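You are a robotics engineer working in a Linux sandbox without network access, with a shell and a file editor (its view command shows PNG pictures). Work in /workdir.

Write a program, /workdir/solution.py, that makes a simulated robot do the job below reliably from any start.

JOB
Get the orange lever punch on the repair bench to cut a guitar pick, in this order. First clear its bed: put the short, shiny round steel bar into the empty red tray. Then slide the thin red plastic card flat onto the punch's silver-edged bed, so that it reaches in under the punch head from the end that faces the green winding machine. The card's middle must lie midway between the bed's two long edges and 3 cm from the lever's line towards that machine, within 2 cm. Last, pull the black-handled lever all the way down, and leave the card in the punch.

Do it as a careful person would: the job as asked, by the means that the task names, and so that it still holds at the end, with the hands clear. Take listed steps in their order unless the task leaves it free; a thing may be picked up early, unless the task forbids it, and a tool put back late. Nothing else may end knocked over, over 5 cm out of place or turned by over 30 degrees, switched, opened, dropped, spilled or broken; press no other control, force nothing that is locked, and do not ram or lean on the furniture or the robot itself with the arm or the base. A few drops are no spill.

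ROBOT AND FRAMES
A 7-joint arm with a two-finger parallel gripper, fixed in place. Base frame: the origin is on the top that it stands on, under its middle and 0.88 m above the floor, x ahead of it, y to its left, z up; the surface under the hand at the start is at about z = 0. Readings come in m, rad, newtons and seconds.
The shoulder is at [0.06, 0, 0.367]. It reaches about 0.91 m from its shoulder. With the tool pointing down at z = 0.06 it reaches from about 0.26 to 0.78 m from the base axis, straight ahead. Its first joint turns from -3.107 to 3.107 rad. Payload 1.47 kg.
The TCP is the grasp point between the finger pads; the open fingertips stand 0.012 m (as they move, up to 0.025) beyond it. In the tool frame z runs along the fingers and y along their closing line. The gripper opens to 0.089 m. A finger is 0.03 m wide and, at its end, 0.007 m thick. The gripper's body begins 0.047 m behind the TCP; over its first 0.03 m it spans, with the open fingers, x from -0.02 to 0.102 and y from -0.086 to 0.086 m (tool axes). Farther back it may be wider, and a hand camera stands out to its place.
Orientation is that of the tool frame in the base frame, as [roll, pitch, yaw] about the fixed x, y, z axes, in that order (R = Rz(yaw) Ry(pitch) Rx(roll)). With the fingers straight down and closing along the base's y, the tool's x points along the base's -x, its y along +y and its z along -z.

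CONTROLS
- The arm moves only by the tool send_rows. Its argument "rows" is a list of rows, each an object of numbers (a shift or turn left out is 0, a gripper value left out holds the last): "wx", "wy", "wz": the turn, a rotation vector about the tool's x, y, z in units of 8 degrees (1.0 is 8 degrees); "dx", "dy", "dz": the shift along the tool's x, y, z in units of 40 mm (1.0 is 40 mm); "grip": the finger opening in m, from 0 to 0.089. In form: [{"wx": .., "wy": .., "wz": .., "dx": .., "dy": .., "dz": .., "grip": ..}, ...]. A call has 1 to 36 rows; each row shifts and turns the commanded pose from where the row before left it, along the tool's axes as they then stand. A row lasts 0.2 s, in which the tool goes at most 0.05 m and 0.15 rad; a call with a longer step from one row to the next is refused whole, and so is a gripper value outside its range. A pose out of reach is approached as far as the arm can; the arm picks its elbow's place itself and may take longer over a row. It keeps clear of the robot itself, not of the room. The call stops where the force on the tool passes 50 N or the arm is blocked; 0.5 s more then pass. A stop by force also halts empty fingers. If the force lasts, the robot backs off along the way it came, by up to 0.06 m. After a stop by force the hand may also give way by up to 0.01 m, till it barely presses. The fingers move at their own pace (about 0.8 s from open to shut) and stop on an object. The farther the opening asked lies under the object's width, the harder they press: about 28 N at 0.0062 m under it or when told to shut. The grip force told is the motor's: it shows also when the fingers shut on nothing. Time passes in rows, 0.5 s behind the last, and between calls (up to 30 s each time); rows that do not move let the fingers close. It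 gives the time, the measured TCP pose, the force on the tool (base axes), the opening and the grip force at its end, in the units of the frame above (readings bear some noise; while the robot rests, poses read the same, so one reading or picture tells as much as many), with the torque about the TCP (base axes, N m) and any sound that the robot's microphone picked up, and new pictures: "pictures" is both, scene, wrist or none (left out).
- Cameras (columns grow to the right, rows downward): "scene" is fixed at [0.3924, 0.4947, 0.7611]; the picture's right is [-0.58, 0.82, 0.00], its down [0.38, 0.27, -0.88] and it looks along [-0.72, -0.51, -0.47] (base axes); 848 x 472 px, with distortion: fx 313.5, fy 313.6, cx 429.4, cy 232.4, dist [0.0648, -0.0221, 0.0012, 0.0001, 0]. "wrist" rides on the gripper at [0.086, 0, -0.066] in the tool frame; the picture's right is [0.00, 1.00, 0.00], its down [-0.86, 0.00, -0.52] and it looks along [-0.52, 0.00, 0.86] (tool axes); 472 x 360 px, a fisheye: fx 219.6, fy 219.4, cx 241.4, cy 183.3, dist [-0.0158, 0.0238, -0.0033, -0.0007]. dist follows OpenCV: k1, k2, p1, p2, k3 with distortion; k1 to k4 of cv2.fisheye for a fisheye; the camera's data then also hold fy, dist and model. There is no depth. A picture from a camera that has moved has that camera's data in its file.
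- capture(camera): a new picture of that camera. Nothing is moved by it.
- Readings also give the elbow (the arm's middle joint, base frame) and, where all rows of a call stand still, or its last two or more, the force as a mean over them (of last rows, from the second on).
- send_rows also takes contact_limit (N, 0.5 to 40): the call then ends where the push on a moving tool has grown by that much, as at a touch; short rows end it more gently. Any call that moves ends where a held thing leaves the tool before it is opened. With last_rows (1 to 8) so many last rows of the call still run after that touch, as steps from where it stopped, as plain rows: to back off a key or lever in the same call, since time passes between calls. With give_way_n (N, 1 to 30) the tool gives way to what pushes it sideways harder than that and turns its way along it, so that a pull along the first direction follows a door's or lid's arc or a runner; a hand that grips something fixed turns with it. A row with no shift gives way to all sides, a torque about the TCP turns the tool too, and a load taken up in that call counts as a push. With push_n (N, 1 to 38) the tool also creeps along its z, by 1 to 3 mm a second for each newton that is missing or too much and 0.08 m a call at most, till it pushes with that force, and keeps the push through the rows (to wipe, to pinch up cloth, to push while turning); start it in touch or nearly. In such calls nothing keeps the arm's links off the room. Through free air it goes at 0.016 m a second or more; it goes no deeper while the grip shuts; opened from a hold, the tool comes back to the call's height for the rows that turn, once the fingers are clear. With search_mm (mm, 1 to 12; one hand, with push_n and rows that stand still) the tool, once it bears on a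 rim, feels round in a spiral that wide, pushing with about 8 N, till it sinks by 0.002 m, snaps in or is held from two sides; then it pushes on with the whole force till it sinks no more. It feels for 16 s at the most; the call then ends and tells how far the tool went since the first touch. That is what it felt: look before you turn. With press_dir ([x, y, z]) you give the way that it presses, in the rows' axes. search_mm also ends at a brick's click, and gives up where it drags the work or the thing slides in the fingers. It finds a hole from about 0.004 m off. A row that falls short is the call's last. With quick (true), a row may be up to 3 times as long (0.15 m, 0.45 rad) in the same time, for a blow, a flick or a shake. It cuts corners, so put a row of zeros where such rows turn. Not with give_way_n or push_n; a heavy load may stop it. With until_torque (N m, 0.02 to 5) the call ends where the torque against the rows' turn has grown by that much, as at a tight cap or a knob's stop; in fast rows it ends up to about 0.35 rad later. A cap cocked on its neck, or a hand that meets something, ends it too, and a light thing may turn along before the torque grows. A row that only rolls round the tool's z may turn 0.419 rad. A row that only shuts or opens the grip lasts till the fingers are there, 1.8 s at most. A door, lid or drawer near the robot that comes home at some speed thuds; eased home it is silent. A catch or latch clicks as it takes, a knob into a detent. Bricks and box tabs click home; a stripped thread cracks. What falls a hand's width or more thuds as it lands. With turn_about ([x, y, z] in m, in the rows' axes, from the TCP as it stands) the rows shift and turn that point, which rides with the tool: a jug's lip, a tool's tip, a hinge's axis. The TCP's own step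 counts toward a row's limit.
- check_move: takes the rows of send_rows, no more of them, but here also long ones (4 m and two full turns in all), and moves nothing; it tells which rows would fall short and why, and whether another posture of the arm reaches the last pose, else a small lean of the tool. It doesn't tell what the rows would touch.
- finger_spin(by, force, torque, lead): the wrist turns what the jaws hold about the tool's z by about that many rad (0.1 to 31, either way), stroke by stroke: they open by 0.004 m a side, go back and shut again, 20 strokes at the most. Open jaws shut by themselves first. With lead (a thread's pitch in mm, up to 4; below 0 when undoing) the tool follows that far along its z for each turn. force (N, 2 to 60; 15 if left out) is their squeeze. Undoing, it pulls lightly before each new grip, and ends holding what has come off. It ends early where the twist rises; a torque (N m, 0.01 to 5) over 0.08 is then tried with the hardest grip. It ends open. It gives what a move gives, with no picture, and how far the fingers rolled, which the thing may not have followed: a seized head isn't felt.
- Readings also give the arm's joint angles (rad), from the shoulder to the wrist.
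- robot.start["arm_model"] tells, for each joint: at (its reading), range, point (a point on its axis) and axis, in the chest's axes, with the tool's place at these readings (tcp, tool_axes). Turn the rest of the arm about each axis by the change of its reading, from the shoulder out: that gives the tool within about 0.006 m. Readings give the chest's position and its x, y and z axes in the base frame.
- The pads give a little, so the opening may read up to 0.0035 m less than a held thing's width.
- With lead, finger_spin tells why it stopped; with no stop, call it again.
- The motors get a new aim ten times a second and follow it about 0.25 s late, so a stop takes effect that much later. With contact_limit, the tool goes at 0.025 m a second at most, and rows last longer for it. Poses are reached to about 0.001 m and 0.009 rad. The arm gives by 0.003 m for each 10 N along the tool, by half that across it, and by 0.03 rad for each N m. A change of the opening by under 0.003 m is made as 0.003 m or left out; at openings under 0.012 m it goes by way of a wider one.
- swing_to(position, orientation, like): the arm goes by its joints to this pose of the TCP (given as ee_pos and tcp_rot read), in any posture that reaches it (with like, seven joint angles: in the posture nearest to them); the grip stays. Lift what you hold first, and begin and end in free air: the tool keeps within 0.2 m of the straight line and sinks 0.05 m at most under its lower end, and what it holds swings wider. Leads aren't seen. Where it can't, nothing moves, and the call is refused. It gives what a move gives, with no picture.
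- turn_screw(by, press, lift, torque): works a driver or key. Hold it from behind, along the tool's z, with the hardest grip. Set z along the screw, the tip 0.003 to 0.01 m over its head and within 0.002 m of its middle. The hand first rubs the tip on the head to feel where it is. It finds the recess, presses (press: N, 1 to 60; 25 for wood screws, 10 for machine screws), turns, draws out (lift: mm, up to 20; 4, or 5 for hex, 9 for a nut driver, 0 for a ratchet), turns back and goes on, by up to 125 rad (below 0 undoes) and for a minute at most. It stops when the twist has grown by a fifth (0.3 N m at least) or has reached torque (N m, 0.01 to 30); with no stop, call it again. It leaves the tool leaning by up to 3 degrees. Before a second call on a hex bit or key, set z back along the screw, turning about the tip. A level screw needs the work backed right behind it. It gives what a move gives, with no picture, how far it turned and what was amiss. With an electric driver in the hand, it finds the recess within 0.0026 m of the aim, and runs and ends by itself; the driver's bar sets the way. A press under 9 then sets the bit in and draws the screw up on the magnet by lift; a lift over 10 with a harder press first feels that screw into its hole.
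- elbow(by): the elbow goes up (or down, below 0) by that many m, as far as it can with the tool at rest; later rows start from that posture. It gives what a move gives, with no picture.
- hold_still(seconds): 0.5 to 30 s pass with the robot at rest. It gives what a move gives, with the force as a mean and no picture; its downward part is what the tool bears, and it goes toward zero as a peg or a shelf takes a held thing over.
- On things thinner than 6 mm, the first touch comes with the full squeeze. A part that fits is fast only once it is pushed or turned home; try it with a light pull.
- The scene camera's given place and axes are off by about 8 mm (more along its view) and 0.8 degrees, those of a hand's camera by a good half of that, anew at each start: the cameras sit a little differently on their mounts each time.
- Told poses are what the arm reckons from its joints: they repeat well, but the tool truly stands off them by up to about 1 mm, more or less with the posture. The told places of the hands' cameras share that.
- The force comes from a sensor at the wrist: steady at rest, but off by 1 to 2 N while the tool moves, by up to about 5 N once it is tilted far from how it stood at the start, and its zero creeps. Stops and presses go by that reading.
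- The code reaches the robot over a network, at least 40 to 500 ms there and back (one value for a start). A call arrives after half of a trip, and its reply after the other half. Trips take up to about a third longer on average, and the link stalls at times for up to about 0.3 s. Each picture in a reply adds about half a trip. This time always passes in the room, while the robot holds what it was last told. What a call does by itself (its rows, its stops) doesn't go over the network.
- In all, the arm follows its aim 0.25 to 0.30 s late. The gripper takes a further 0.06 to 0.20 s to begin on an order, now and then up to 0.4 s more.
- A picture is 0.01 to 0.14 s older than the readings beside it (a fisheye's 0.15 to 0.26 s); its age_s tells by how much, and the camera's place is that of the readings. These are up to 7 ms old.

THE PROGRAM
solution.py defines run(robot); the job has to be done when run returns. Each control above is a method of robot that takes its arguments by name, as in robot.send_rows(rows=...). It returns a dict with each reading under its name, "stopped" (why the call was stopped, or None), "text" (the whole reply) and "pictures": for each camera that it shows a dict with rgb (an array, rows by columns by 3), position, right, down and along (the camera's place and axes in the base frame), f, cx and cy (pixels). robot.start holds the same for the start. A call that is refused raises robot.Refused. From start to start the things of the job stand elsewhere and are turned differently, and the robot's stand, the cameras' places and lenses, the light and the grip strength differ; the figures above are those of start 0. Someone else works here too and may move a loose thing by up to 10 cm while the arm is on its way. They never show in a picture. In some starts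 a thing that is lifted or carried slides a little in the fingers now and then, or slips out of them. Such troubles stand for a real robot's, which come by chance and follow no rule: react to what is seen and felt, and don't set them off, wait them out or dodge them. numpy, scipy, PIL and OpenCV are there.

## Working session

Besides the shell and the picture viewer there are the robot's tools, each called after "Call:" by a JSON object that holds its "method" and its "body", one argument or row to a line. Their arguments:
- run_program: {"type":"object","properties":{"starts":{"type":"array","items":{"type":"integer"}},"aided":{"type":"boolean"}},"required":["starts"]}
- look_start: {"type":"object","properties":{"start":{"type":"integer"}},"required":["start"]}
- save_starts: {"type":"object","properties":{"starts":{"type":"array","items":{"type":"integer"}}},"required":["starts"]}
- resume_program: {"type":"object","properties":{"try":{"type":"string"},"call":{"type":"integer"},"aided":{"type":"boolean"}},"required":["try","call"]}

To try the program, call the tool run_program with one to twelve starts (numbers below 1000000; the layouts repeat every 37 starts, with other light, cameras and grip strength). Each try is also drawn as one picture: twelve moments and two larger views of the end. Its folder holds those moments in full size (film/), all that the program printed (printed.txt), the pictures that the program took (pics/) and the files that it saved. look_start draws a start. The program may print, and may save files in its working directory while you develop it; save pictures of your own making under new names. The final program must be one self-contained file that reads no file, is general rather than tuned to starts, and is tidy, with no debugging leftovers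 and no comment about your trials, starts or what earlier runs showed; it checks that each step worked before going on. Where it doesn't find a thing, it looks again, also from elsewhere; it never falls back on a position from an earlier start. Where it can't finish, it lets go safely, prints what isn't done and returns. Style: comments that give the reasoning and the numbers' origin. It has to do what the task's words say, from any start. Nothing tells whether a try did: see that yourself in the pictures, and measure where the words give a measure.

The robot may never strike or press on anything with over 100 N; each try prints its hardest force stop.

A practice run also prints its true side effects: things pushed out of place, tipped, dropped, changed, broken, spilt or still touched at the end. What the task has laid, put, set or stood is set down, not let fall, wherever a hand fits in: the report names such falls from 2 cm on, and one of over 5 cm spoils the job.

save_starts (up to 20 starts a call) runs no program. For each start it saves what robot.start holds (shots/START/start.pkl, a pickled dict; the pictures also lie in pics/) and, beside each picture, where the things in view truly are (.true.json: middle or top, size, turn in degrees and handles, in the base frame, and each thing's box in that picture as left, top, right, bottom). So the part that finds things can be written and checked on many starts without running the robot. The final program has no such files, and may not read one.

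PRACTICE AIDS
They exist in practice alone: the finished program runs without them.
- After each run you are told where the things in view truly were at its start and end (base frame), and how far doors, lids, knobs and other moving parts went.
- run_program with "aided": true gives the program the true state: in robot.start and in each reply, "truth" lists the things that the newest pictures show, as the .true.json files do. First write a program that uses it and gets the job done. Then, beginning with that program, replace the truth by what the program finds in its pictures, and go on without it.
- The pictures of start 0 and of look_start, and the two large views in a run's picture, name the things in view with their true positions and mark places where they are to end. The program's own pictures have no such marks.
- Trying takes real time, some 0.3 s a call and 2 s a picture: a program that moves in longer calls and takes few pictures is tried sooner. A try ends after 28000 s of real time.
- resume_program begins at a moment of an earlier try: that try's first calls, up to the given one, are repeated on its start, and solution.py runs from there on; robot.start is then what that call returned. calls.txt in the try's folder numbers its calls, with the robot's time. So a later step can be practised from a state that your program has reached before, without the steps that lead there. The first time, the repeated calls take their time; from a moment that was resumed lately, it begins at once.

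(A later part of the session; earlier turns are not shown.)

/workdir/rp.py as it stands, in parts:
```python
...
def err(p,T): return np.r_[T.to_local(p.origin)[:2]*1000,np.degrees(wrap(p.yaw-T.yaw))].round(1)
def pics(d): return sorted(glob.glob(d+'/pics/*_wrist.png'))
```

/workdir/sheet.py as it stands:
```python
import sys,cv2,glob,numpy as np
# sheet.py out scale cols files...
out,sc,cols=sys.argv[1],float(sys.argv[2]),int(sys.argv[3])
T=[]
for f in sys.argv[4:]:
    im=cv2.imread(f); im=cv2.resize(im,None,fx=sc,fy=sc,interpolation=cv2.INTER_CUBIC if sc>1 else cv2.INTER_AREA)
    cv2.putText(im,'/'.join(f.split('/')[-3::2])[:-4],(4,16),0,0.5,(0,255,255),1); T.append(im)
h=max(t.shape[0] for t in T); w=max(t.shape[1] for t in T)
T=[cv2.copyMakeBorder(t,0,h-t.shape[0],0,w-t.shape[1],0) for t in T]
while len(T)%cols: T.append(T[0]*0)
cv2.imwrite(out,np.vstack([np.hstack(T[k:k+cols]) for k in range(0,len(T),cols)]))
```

Call:
{"method": "run_program", "body": {
  "starts": [2011,2012,2013,2014,2015,2016,2017,2018,2019,2020,2021,2022]
}}

```text
start 2011: the program ran to its end; ended at 189 s after 92 calls; force stops 0; side effects: none; picture: runs/036_start2011/film.png
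truly, at the start (base frame, m): steel tone bar middle [0.279, -0.433, 0.052], turned 50.0 degrees; reject tray middle [0.267, -0.192, 0.015], turned -158.0 degrees; celluloid blank middle [0.1, -0.2, 0.022], turned -90.0 degrees; pick punch bed top [0.266, -0.44, 0.04], turned -180.0 degrees; pick punch lever middle [0.24, -0.385, 0.155], turned to -0.0 degrees (shut 0.0, open 27.0)
truly, at the end (base frame, m): steel tone bar middle [0.267, -0.189, 0.014], turned 7.0 degrees; reject tray middle [0.267, -0.192, 0.015], turned -158.0 degrees; celluloid blank middle [0.261, -0.437, 0.041], turned 0.0 degrees; pick punch bed top [0.266, -0.44, 0.04], turned -180.0 degrees; pick punch lever middle [0.24, -0.385, 0.155], turned to -0.0 degrees (shut 0.0, open 27.0); sponge middle [0.44, -0.22, 0.016]; pickup winder crank middle [0.478, -0.43, 0.122], turned to 0.0 degrees (shut 0.0, open 360.0); guitar polish tin middle [0.1, -0.201, 0.011], turned -90.0 degrees; pickup winder zero button middle [0.55, -0.387, 0.058], slid to -0.0 (shut 0.0, open 0.003); felt dauber middle [0.39, 0.045, 0.029], turned -90.0 degrees; pickup bobbin middle [0.618, -0.42, 0.1], turned to -0.0 degrees (shut 0.0, open 360.0); oil dish middle [0.5, 0.045, 0.013], turned -90.0 degrees
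truly, parts that move: pick punch lever turns from 0 (shut) to 27 (open) degrees: -0 at the start, -0 to 25.6 on the way, -0 at the end; pickup winder crank turns from 0 (shut) to 360 (open) degrees: 0 at the start, 0 to 0 on the way, 0 at the end; pickup bobbin turns from 0 (shut) to 360 (open) degrees: -0 at the start, -0 to -0 on the way, -0 at the end; pickup winder zero button slides from 0 (shut) to 3 (open) mm: -0 at the start, -0 to -0 on the way, -0 at the end; guitar tuner power switch turns from 0 (shut) to 24 (open) degrees: -0 at the start, -0 to -0 on the way, -0 at the end; turntable start button slides from 0 (shut) to 3 (open) mm: -0 at the start, -0 to -0 on the way, -0 at the end
Done.

start 2012: the program ran to its end; ended at 175 s after 85 calls; force stops 0; side effects: none; picture: runs/036_start2012/film.png
truly, at the start (base frame, m): steel tone bar middle [0.285, -0.44, 0.053], turned -90.0 degrees; reject tray middle [0.26, -0.24, 0.015], turned 37.0 degrees; celluloid blank middle [0.1, -0.2, 0.022], turned -90.0 degrees; pick punch bed top [0.266, -0.44, 0.04], turned -180.0 degrees; pick punch lever middle [0.24, -0.385, 0.155], turned to -0.0 degrees (shut 0.0, open 27.0); pickup winder crank middle [0.478, -0.43, 0.122], turned to 0.0 degrees (shut 0.0, open 360.0)
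truly, at the end (base frame, m): steel tone bar middle [0.261, -0.239, 0.014], turned -143.0 degrees; reject tray middle [0.26, -0.24, 0.015], turned 37.0 degrees; celluloid blank middle [0.263, -0.442, 0.041], turned 0.0 degrees; pick punch bed top [0.266, -0.44, 0.04], turned -180.0 degrees; pick punch lever middle [0.24, -0.385, 0.155], turned to -0.0 degrees (shut 0.0, open 27.0); sponge middle [0.44, -0.22, 0.016]; pickup winder crank middle [0.478, -0.43, 0.122], turned to 0.0 degrees (shut 0.0, open 360.0); guitar polish tin middle [0.1, -0.2, 0.011], turned -90.0 degrees; pickup winder zero button middle [0.55, -0.387, 0.058], slid to -0.0 (shut 0.0, open 0.003); felt dauber middle [0.39, 0.045, 0.029], turned -90.0 degrees; pickup bobbin middle [0.618, -0.42, 0.1], turned to -0.0 degrees (shut 0.0, open 360.0); oil dish middle [0.5, 0.045, 0.013], turned -90.0 degrees
truly, parts that move: pick punch lever turns from 0 (shut) to 27 (open) degrees: -0 at the start, -0 to 25.6 on the way, -0 at the end; pickup winder crank turns from 0 (shut) to 360 (open) degrees: 0 at the start, 0 to 0 on the way, 0 at the end; pickup bobbin turns from 0 (shut) to 360 (open) degrees: -0 at the start, -0 to -0 on the way, -0 at the end; pickup winder zero button slides from 0 (shut) to 3 (open) mm: -0 at the start, -0 to -0 on the way, -0 at the end; guitar tuner power switch turns from 0 (shut) to 24 (open) degrees: -0 at the start, -0 to -0 on the way, -0 at the end
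Done.

start 2013: the program ran to its end; ended at 167 s after 86 calls; force stops 0; side effects: none; picture: runs/036_start2013/film.png
truly, at the start (base frame, m): steel tone bar middle [0.513, -0.109, 0.053], turned -45.0 degrees; reject tray middle [0.333, 0.06, 0.015], turned -72.0 degrees; celluloid blank middle [0.212, -0.071, 0.022], turned -45.0 degrees; pick punch bed top [0.499, -0.123, 0.04], turned -135.0 degrees; pick punch lever middle [0.442, -0.103, 0.155], turned to -0.0 degrees (shut 0.0, open 27.0); vinyl record middle [0.142, -0.481, 0.394], turned -45.0 degrees; empty record sleeve middle [0.142, -0.481, 0.392], turned -45.0 degrees
truly, at the end (base frame, m): steel tone bar middle [0.332, 0.061, 0.014], turned -73.0 degrees; reject tray middle [0.333, 0.06, 0.015], turned -72.0 degrees; celluloid blank middle [0.497, -0.124, 0.041], turned 46.0 degrees; pick punch bed top [0.499, -0.123, 0.04], turned -135.0 degrees; pick punch lever middle [0.442, -0.103, 0.155], turned to -0.0 degrees (shut 0.0, open 27.0); sponge middle [0.467, 0.156, 0.016]; pickup winder crank middle [0.642, 0.034, 0.122], turned to 0.0 degrees (shut 0.0, open 360.0); guitar polish tin middle [0.213, -0.071, 0.011], turned -45.0 degrees; pickup winder zero button middle [0.662, 0.116, 0.058], slid to -0.0 (shut 0.0, open 0.003); felt dauber middle [0.244, 0.308, 0.029], turned -45.0 degrees; pickup bobbin middle [0.734, 0.14, 0.1], turned to -0.0 degrees (shut 0.0, open 360.0); oil dish middle [0.322, 0.386, 0.013], turned -45.0 degrees
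truly, parts that move: pick punch lever turns from 0 (shut) to 27 (open) degrees: -0 at the start, -0 to 25.6 on the way, -0 at the end; pickup winder crank turns from 0 (shut) to 360 (open) degrees: 0 at the start, 0 to 0 on the way, 0 at the end; pickup winder zero button slides from 0 (shut) to 3 (open) mm: -0 at the start, -0 to -0 on the way, -0 at the end; pickup bobbin turns from 0 (shut) to 360 (open) degrees: -0 at the start, -0 to -0 on the way, -0 at the end
Done.

start 2014: the program ran to its end; ended at 168 s after 87 calls; force stops 0; side effects: none; picture: runs/036_start2014/film.png
truly, at the start (base frame, m): steel tone bar middle [0.285, -0.44, 0.053], turned -90.0 degrees; reject tray middle [0.316, -0.191, 0.015], turned -170.0 degrees; celluloid blank middle [0.1, -0.2, 0.022], turned -90.0 degrees; pick punch bed top [0.266, -0.44, 0.04], turned -180.0 degrees; pick punch lever middle [0.24, -0.385, 0.155], turned to -0.0 degrees (shut 0.0, open 27.0); pickup winder crank middle [0.478, -0.43, 0.122], turned to 0.0 degrees (shut 0.0, open 360.0)
truly, at the end (base frame, m): steel tone bar middle [0.32, -0.208, 0.014], turned -170.0 degrees; reject tray middle [0.316, -0.191, 0.015], turned -170.0 degrees; celluloid blank middle [0.265, -0.441, 0.041], turned 2.0 degrees; pick punch bed top [0.266, -0.44, 0.04], turned -180.0 degrees; pick punch lever middle [0.24, -0.385, 0.155], turned to -0.0 degrees (shut 0.0, open 27.0); sponge middle [0.44, -0.22, 0.016]; pickup winder crank middle [0.478, -0.43, 0.122], turned to 0.0 degrees (shut 0.0, open 360.0); guitar polish tin middle [0.1, -0.201, 0.011], turned -90.0 degrees; pickup winder zero button middle [0.55, -0.387, 0.058], slid to -0.0 (shut 0.0, open 0.003); felt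 dauber middle [0.39, 0.045, 0.029], turned -90.0 degrees; pickup bobbin middle [0.618, -0.42, 0.1], turned to -0.0 degrees (shut 0.0, open 360.0); oil dish middle [0.5, 0.045, 0.013], turned -90.0 degrees
truly, parts that move: pick punch lever turns from 0 (shut) to 27 (open) degrees: -0 at the start, -0 to 25.6 on the way, -0 at the end; pickup winder crank turns from 0 (shut) to 360 (open) degrees: 0 at the start, 0 to 0 on the way, 0 at the end; pickup bobbin turns from 0 (shut) to 360 (open) degrees: -0 at the start, -0 to -0 on the way, -0 at the end; pickup winder zero button slides from 0 (shut) to 3 (open) mm: -0 at the start, -0 to -0 on the way, -0 at the end; guitar tuner power switch turns from 0 (shut) to 24 (open) degrees: -0 at the start, -0 to -0 on the way, -0 at the end; turntable start button slides from 0 (shut) to 3 (open) mm: -0 at the start, -0 to -0 on the way, -0 at the end
Done.

start 2015: the program ran to its end; ended at 224 s after 113 calls; force stops 0; side effects: none; picture: runs/036_start2015/film.png
truly, at the start (base frame, m): steel tone bar middle [0.235, -0.44, 0.053], turned -90.0 degrees; reject tray middle [0.242, -0.184, 0.015], turned -92.0 degrees; celluloid blank middle [0.05, -0.2, 0.022], turned -90.0 degrees; pick punch bed top [0.216, -0.44, 0.04], turned -180.0 degrees; pick punch lever middle [0.19, -0.385, 0.155], turned to -0.0 degrees (shut 0.0, open 27.0); vinyl record middle [-0.29, -0.44, 0.394], turned -90.0 degrees; empty record sleeve middle [-0.29, -0.44, 0.392], turned -90.0 degrees
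truly, at the end (base frame, m): steel tone bar middle [0.239, -0.185, 0.014], turned -93.0 degrees; reject tray middle [0.242, -0.184, 0.015], turned -92.0 degrees; celluloid blank middle [0.214, -0.439, 0.041], turned 0.0 degrees; pick punch bed top [0.216, -0.44, 0.04], turned -180.0 degrees; pick punch lever middle [0.19, -0.385, 0.155], turned to -0.0 degrees (shut 0.0, open 27.0); sponge middle [0.39, -0.22, 0.016]; pickup winder crank middle [0.428, -0.43, 0.122], turned to 0.0 degrees (shut 0.0, open 360.0); guitar polish tin middle [0.05, -0.201, 0.011], turned -90.0 degrees; pickup winder zero button middle [0.5, -0.387, 0.058], slid to -0.0 (shut 0.0, open 0.003); felt dauber middle [0.34, 0.045, 0.029], turned -90.0 degrees; pickup bobbin middle [0.568, -0.42, 0.1], turned to -0.0 degrees (shut 0.0, open 360.0); oil dish middle [0.45, 0.045, 0.013], turned -90.0 degrees
truly, parts that move: pick punch lever turns from 0 (shut) to 27 (open) degrees: -0 at the start, -0 to 25.6 on the way, -0 at the end; pickup winder crank turns from 0 (shut) to 360 (open) degrees: 0 at the start, 0 to 0 on the way, 0 at the end; pickup bobbin turns from 0 (shut) to 360 (open) degrees: -0 at the start, -0 to -0 on the way, -0 at the end; pickup winder zero button slides from 0 (shut) to 3 (open) mm: -0 at the start, -0 to -0 on the way, -0 at the end; guitar tuner power switch turns from 0 (shut) to 24 (open) degrees: -0 at the start, -0 to -0 on the way, -0 at the end; turntable start button slides from 0 (shut) to 3 (open) mm: -0 at the start, -0 to -0 on the way, -0 at the end
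Done.

start 2016: the program ran to its end; ended at 211 s after 94 calls; force stops 0; side effects: none; picture: runs/036_start2016/film.png
truly, at the start (base frame, m): steel tone bar middle [0.285, -0.44, 0.053], turned -90.0 degrees; reject tray middle [0.206, -0.227, 0.015], turned -90.0 degrees; celluloid blank middle [0.1, -0.2, 0.022], turned -90.0 degrees; pick punch bed top [0.266, -0.44, 0.04], turned -180.0 degrees; pick punch lever middle [0.24, -0.385, 0.155], turned to -0.0 degrees (shut 0.0, open 27.0); vinyl record middle [-0.24, -0.44, 0.394], turned -90.0 degrees; empty record sleeve middle [-0.24, -0.44, 0.392], turned -90.0 degrees
truly, at the end (base frame, m): steel tone bar middle [0.207, -0.224, 0.014], turned -75.0 degrees; reject tray middle [0.206, -0.227, 0.015], turned -90.0 degrees; celluloid blank middle [0.262, -0.443, 0.041], turned 0.0 degrees; pick punch bed top [0.266, -0.44, 0.04], turned -180.0 degrees; pick punch lever middle [0.24, -0.385, 0.155], turned to -0.0 degrees (shut 0.0, open 27.0); sponge middle [0.44, -0.22, 0.016]; pickup winder crank middle [0.478, -0.43, 0.122], turned to 0.0 degrees (shut 0.0, open 360.0); guitar polish tin middle [0.1, -0.201, 0.011], turned -90.0 degrees; pickup winder zero button middle [0.55, -0.387, 0.058], slid to -0.0 (shut 0.0, open 0.003); felt dauber middle [0.39, 0.045, 0.029], turned -90.0 degrees; pickup bobbin middle [0.618, -0.42, 0.1], turned to -0.0 degrees (shut 0.0, open 360.0); oil dish middle [0.5, 0.045, 0.013], turned -90.0 degrees
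truly, parts that move: pick punch lever turns from 0 (shut) to 27 (open) degrees: -0 at the start, -0 to 25.6 on the way, -0 at the end; pickup winder crank turns from 0 (shut) to 360 (open) degrees: 0 at the start, 0 to 0 on the way, 0 at the end; pickup winder zero button slides from 0 (shut) to 3 (open) mm: -0 at the start, -0 to -0 on the way, -0 at the end; pickup bobbin turns from 0 (shut) to 360 (open) degrees: -0 at the start, -0 to -0 on the way, -0 at the end
Done.

start 2017: the program ran to its end; ended at 243 s after 120 calls; force stops 0; side effects: none; picture: runs/036_start2017/film.png
truly, at the start (base frame, m): steel tone bar middle [0.279, -0.458, 0.052], turned 123.0 degrees; reject tray middle [0.302, -0.247, 0.015], turned 50.0 degrees; celluloid blank middle [0.1, -0.2, 0.022], turned -90.0 degrees; pick punch bed top [0.266, -0.44, 0.04], turned -180.0 degrees; pick punch lever middle [0.24, -0.385, 0.155], turned to -0.0 degrees (shut 0.0, open 27.0); vinyl record middle [-0.24, -0.44, 0.394], turned -90.0 degrees; empty record sleeve middle [-0.24, -0.44, 0.392], turned -90.0 degrees
truly, at the end (base frame, m): steel tone bar middle [0.301, -0.231, 0.014], turned 5.0 degrees; reject tray middle [0.302, -0.247, 0.015], turned 50.0 degrees; celluloid blank middle [0.264, -0.438, 0.041], turned 0.0 degrees; pick punch bed top [0.266, -0.44, 0.04], turned -180.0 degrees; pick punch lever middle [0.24, -0.385, 0.155], turned to -0.0 degrees (shut 0.0, open 27.0); sponge middle [0.44, -0.22, 0.016]; pickup winder crank middle [0.478, -0.43, 0.122], turned to 0.0 degrees (shut 0.0, open 360.0); guitar polish tin middle [0.1, -0.201, 0.011], turned -90.0 degrees; pickup winder zero button middle [0.55, -0.387, 0.058], slid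 to -0.0 (shut 0.0, open 0.003); felt dauber middle [0.39, 0.045, 0.029], turned -90.0 degrees; pickup bobbin middle [0.618, -0.42, 0.1], turned to -0.0 degrees (shut 0.0, open 360.0); oil dish middle [0.5, 0.045, 0.013], turned -90.0 degrees
truly, parts that move: pick punch lever turns from 0 (shut) to 27 (open) degrees: -0 at the start, -0 to 25.6 on the way, -0 at the end; pickup winder crank turns from 0 (shut) to 360 (open) degrees: 0 at the start, 0 to 0 on the way, 0 at the end; pickup winder zero button slides from 0 (shut) to 3 (open) mm: -0 at the start, -0 to -0 on the way, -0 at the end; pickup bobbin turns from 0 (shut) to 360 (open) degrees: -0 at the start, -0 to -0 on the way, -0 at the end; turntable start button slides from 0 (shut) to 3 (open) mm: -0 at the start, -0 to -0 on the way, -0 at the end
putting the bar into the tray: the fingers found nothing to slide
Done.

start 2018: the program ran to its end; ended at 208 s after 104 calls; force stops 0; side effects: none; picture: runs/036_start2018/film.png
truly, at the start (base frame, m): steel tone bar middle [0.522, -0.124, 0.052], turned 108.0 degrees; reject tray middle [0.296, 0.076, 0.015], turned -144.0 degrees; celluloid blank middle [0.212, -0.071, 0.022], turned -45.0 degrees; pick punch bed top [0.499, -0.123, 0.04], turned -135.0 degrees; pick punch lever middle [0.442, -0.103, 0.155], turned to -0.0 degrees (shut 0.0, open 27.0); vinyl record middle [0.142, -0.481, 0.394], turned -45.0 degrees; empty record sleeve middle [0.142, -0.481, 0.392], turned -45.0 degrees
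truly, at the end (base frame, m): steel tone bar middle [0.292, 0.076, 0.014], turned 35.0 degrees; reject tray middle [0.296, 0.076, 0.015], turned -144.0 degrees; celluloid blank middle [0.499, -0.125, 0.041], turned 45.0 degrees; pick punch bed top [0.499, -0.123, 0.04], turned -135.0 degrees; pick punch lever middle [0.442, -0.103, 0.155], turned to -0.0 degrees (shut 0.0, open 27.0); sponge middle [0.467, 0.156, 0.016]; guitar polish tin middle [0.213, -0.071, 0.011], turned -45.0 degrees; pickup winder zero button middle [0.662, 0.116, 0.058], slid to -0.0 (shut 0.0, open 0.003); felt dauber middle [0.244, 0.308, 0.029], turned -45.0 degrees; pickup bobbin middle [0.734, 0.14, 0.1], turned to -0.0 degrees (shut 0.0, open 360.0); oil dish middle [0.322, 0.386, 0.013], turned -45.0 degrees
truly, parts that move: pick punch lever turns from 0 (shut) to 27 (open) degrees: -0 at the start, -0 to 25.6 on the way, -0 at the end; pickup winder zero button slides from 0 (shut) to 3 (open) mm: -0 at the start, -0 to -0 on the way, -0 at the end; pickup bobbin turns from 0 (shut) to 360 (open) degrees: -0 at the start, -0 to -0 on the way, -0 at the end; pickup winder crank turns from 0 (shut) to 360 (open) degrees: 0 at the start, 0 to 0 on the way, 0 at the end; turntable start button slides from 0 (shut) to 3 (open) mm: -0 at the start, -0 to -0 on the way, -0 at the end
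Done.

start 2019: the program ran to its end; ended at 246 s after 112 calls; force stops 0; side effects: none; picture: runs/036_start2019/film.png
truly, at the start (base frame, m): steel tone bar middle [0.223, -0.46, 0.052], turned 126.0 degrees; reject tray middle [0.204, -0.167, 0.015], turned -93.0 degrees; celluloid blank middle [0.05, -0.2, 0.022], turned -90.0 degrees; pick punch bed top [0.216, -0.44, 0.04], turned 180.0 degrees; pick punch lever middle [0.19, -0.385, 0.155], turned to -0.0 degrees (shut 0.0, open 27.0); pickup winder crank middle [0.428, -0.43, 0.122], turned to 0.0 degrees (shut 0.0, open 360.0)
truly, at the end (base frame, m): steel tone bar middle [0.201, -0.186, 0.014], turned 71.0 degrees; reject tray middle [0.2, -0.165, 0.015], turned -93.0 degrees; celluloid blank middle [0.212, -0.441, 0.041], turned 0.0 degrees; pick punch bed top [0.216, -0.44, 0.04], turned 180.0 degrees; pick punch lever middle [0.19, -0.385, 0.155], turned to -0.0 degrees (shut 0.0, open 27.0); sponge middle [0.39, -0.22, 0.016]; pickup winder crank middle [0.428, -0.43, 0.122], turned to 0.0 degrees (shut 0.0, open 360.0); guitar polish tin middle [0.05, -0.201, 0.011], turned -90.0 degrees; pickup winder zero button middle [0.5, -0.387, 0.058], slid to -0.0 (shut 0.0, open 0.003); felt dauber middle [0.34, 0.045, 0.029], turned -90.0 degrees; pickup bobbin middle [0.568, -0.42, 0.1], turned to -0.0 degrees (shut 0.0, open 360.0); oil dish middle [0.45, 0.045, 0.013], turned -90.0 degrees
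truly, parts that move: pick punch lever turns from 0 (shut) to 27 (open) degrees: -0 at the start, -0 to 25.6 on the way, -0 at the end; pickup winder crank turns from 0 (shut) to 360 (open) degrees: 0 at the start, 0 to 0 on the way, 0 at the end; pickup bobbin turns from 0 (shut) to 360 (open) degrees: -0 at the start, -0 to -0 on the way, -0 at the end; pickup winder zero button slides from 0 (shut) to 3 (open) mm: -0 at the start, -0 to -0 on the way, -0 at the end; guitar tuner power switch turns from 0 (shut) to 24 (open) degrees: -0 at the start, -0 to -0 on the way, -0 at the end
putting the bar into the tray: the fingers found nothing to slide
Done.

start 2020: the program ran to its end; ended at 178 s after 95 calls; force stops 0; side effects: none; picture: runs/036_start2020/film.png
truly, at the start (base frame, m): steel tone bar middle [0.526, -0.125, 0.052], turned 31.0 degrees; reject tray middle [0.298, 0.168, 0.015], turned -44.0 degrees; celluloid blank middle [0.212, -0.071, 0.022], turned -45.0 degrees; pick punch bed top [0.499, -0.123, 0.04], turned -135.0 degrees; pick punch lever middle [0.442, -0.103, 0.155], turned to -0.0 degrees (shut 0.0, open 27.0); vinyl record middle [0.142, -0.481, 0.394], turned -45.0 degrees; empty record sleeve middle [0.142, -0.481, 0.392], turned -45.0 degrees
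truly, at the end (base frame, m): steel tone bar middle [0.295, 0.169, 0.014], turned 136.0 degrees; reject tray middle [0.298, 0.168, 0.015], turned -44.0 degrees; celluloid blank middle [0.494, -0.125, 0.041], turned 45.0 degrees; pick punch bed top [0.499, -0.123, 0.04], turned -135.0 degrees; pick punch lever middle [0.442, -0.103, 0.155], turned to -0.0 degrees (shut 0.0, open 27.0); sponge middle [0.467, 0.156, 0.016]; pickup winder crank middle [0.642, 0.034, 0.122], turned to 0.0 degrees (shut 0.0, open 360.0); guitar polish tin middle [0.213, -0.071, 0.011], turned -45.0 degrees; pickup winder zero button middle [0.662, 0.116, 0.058], slid to -0.0 (shut 0.0, open 0.003); felt dauber middle [0.244, 0.308, 0.029], turned -45.0 degrees; pickup bobbin middle [0.734, 0.14, 0.1], turned to -0.0 degrees (shut 0.0, open 360.0); oil dish middle [0.322, 0.386, 0.013], turned -45.0 degrees
truly, parts that move: pick punch lever turns from 0 (shut) to 27 (open) degrees: -0 at the start, -0 to 25.6 on the way, -0 at the end; pickup winder crank turns from 0 (shut) to 360 (open) degrees: 0 at the start, 0 to 0 on the way, 0 at the end; pickup winder zero button slides from 0 (shut) to 3 (open) mm: -0 at the start, -0 to -0 on the way, -0 at the end; pickup bobbin turns from 0 (shut) to 360 (open) degrees: -0 at the start, -0 to -0 on the way, -0 at the end; guitar tuner power switch turns from 0 (shut) to 24 (open) degrees: -0 at the start, -0 to -0 on the way, -0 at the end; turntable start button slides from 0 (shut) to 3 (open) mm: -0 at the start, -0 to -0 on the way, -0 at the end
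Done.

start 2021: the program ran to its end; ended at 189 s after 89 calls; force stops 0; side effects: none; picture: runs/036_start2021/film.png
truly, at the start (base frame, m): steel tone bar middle [0.287, -0.427, 0.052], turned 98.0 degrees; reject tray middle [0.223, -0.199, 0.015], turned 17.0 degrees; celluloid blank middle [0.1, -0.2, 0.022], turned -90.0 degrees; pick punch bed top [0.266, -0.44, 0.04], turned -180.0 degrees; pick punch lever middle [0.24, -0.385, 0.155], turned to -0.0 degrees (shut 0.0, open 27.0); pickup winder crank middle [0.478, -0.43, 0.122], turned to 0.0 degrees (shut 0.0, open 360.0); vinyl record middle [-0.24, -0.44, 0.394], turned -90.0 degrees; empty record sleeve middle [-0.24, -0.44, 0.392], turned -90.0 degrees
truly, at the end (base frame, m): steel tone bar middle [0.224, -0.195, 0.014], turned -177.0 degrees; reject tray middle [0.223, -0.199, 0.015], turned 17.0 degrees; celluloid blank middle [0.264, -0.44, 0.041], turned 0.0 degrees; pick punch bed top [0.266, -0.44, 0.04], turned -180.0 degrees; pick punch lever middle [0.24, -0.385, 0.155], turned to -0.0 degrees (shut 0.0, open 27.0); sponge middle [0.44, -0.22, 0.016]; pickup winder crank middle [0.478, -0.43, 0.122], turned to 0.0 degrees (shut 0.0, open 360.0); guitar polish tin middle [0.1, -0.202, 0.011], turned -90.0 degrees; pickup winder zero button middle [0.55, -0.387, 0.058], slid to -0.0 (shut 0.0, open 0.003); felt dauber middle [0.39, 0.045, 0.029], turned -90.0 degrees; pickup bobbin middle [0.618, -0.42, 0.1], turned to -0.0 degrees (shut 0.0, open 360.0); oil dish middle [0.5, 0.045, 0.013], turned -90.0 degrees
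truly, parts that move: pick punch lever turns from 0 (shut) to 27 (open) degrees: -0 at the start, -0 to 25.6 on the way, -0 at the end; pickup winder crank turns from 0 (shut) to 360 (open) degrees: 0 at the start, 0 to 0 on the way, 0 at the end; pickup bobbin turns from 0 (shut) to 360 (open) degrees: -0 at the start, -0 to -0 on the way, -0 at the end; pickup winder zero button slides from 0 (shut) to 3 (open) mm: -0 at the start, -0 to -0 on the way, -0 at the end; turntable start button slides from 0 (shut) to 3 (open) mm: -0 at the start, -0 to -0 on the way, -0 at the end
Done.

start 2022: the program ran to its end; ended at 177 s after 86 calls; force stops 0; side effects: none; picture: runs/036_start2022/film.png
truly, at the start (base frame, m): steel tone bar middle [0.285, -0.44, 0.053], turned -90.0 degrees; reject tray middle [0.256, -0.263, 0.015], turned 160.0 degrees; celluloid blank middle [0.1, -0.2, 0.022], turned -90.0 degrees; pick punch bed top [0.266, -0.44, 0.04], turned 180.0 degrees; pick punch lever middle [0.24, -0.385, 0.155], turned to -0.0 degrees (shut 0.0, open 27.0); vinyl record middle [-0.24, -0.44, 0.394], turned -90.0 degrees; empty record sleeve middle [-0.24, -0.44, 0.392], turned -90.0 degrees
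truly, at the end (base frame, m): steel tone bar middle [0.254, -0.261, 0.014], turned -20.0 degrees; reject tray middle [0.256, -0.263, 0.015], turned 160.0 degrees; celluloid blank middle [0.265, -0.437, 0.041], turned 0.0 degrees; pick punch bed top [0.266, -0.44, 0.04], turned 180.0 degrees; pick punch lever middle [0.24, -0.385, 0.155], turned to -0.0 degrees (shut 0.0, open 27.0); sponge middle [0.44, -0.22, 0.016]; pickup winder crank middle [0.478, -0.43, 0.122], turned to 0.0 degrees (shut 0.0, open 360.0); guitar polish tin middle [0.1, -0.201, 0.011], turned -90.0 degrees; pickup winder zero button middle [0.55, -0.387, 0.058], slid to -0.0 (shut 0.0, open 0.003); felt dauber middle [0.39, 0.045, 0.029], turned -90.0 degrees; pickup bobbin middle [0.618, -0.42, 0.1], turned to -0.0 degrees (shut 0.0, open 360.0); oil dish middle [0.5, 0.045, 0.013], turned -90.0 degrees
truly, parts that move: pick punch lever turns from 0 (shut) to 27 (open) degrees: -0 at the start, -0 to 25.6 on the way, -0 at the end; pickup winder crank turns from 0 (shut) to 360 (open) degrees: 0 at the start, 0 to 0 on the way, 0 at the end; pickup winder zero button slides from 0 (shut) to 3 (open) mm: -0 at the start, -0 to -0 on the way, -0 at the end; pickup bobbin turns from 0 (shut) to 360 (open) degrees: -0 at the start, -0 to -0 on the way, -0 at the end; guitar tuner power switch turns from 0 (shut) to 24 (open) degrees: -0 at the start, -0 to -0 on the way, -0 at the end; turntable start button slides from 0 (shut) to 3 (open) mm: -0 at the start, -0 to -0 on the way, -0 at the end
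Done.
```

```bash
cd /workdir && for r in 2017 2019; do ls runs/036_start$r/pics/*wrist.png | sed 's|.*/||; s/_wrist.png//' | tr '\n' ' '; echo; sed -n 10,42p runs/036_start$r/calls.txt | awk '{printf "%s:%s:%s ", $1,$2,substr($4,1,3)}'; echo; done; A=($(ls runs/036_start2017/pics/*wrist.png)); B=($(ls runs/036_start2019/pics/*wrist.png)); ./py sheet.py /tmp/s3.png 0.9 3 ${A[4]} ${A[5]} ${A[6]} ${B[4]} ${B[5]} ${B[6]}
```

```text
000 006 010 015 018 031 053 058 061 081 089 095 102 123 144 146 
10:21.1:swi 11:23.5:swi 12:23.7:cap 13:25.5:swi 14:25.7:cap 15:47.3:sen 16:49.0:swi 17:50.5:swi 18:51.7:sen 19:53.6:sen 20:55.0:sen 21:56.9:swi 22:58.0:swi 23:59.7:sen 24:59.8:cap 25:66.3:sen 26:70.3:swi 27:73.3:swi 28:75.5:swi 29:77.0:swi 30:77.9:swi 31:79.2:sen 32:80.5:sen 33:84.2:sen 34:85.0:sen 35:86.5:swi 36:88.2:swi 37:89.8:swi 38:91.8:swi 39:92.8:swi 40:94.7:sen 41:94.8:cap 42:108.5:sen 
000 007 011 016 019 032 037 043 046 070 079 086 093 115 135 137 
10:23.1:swi 11:25.5:swi 12:25.9:cap 13:28.2:swi 14:28.4:cap 15:33.9:sen 16:35.5:swi 17:37.4:swi 18:38.7:sen 19:40.7:sen 20:42.2:sen 21:44.2:swi 22:46.9:swi 23:48.6:sen 24:48.9:cap 25:51.7:swi 26:53.4:swi 27:55.9:swi 28:56.1:cap 29:87.6:sen 30:89.2:swi 31:90.8:swi 32:92.1:swi 33:92.3:cap 34:95.6:sen 35:95.8:cap 36:99.8:sen 37:101.2:sen 38:102.2:sen 39:103.5:sen 40:105.3:sen 41:106.2:sen 42:107.1:sen 
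```

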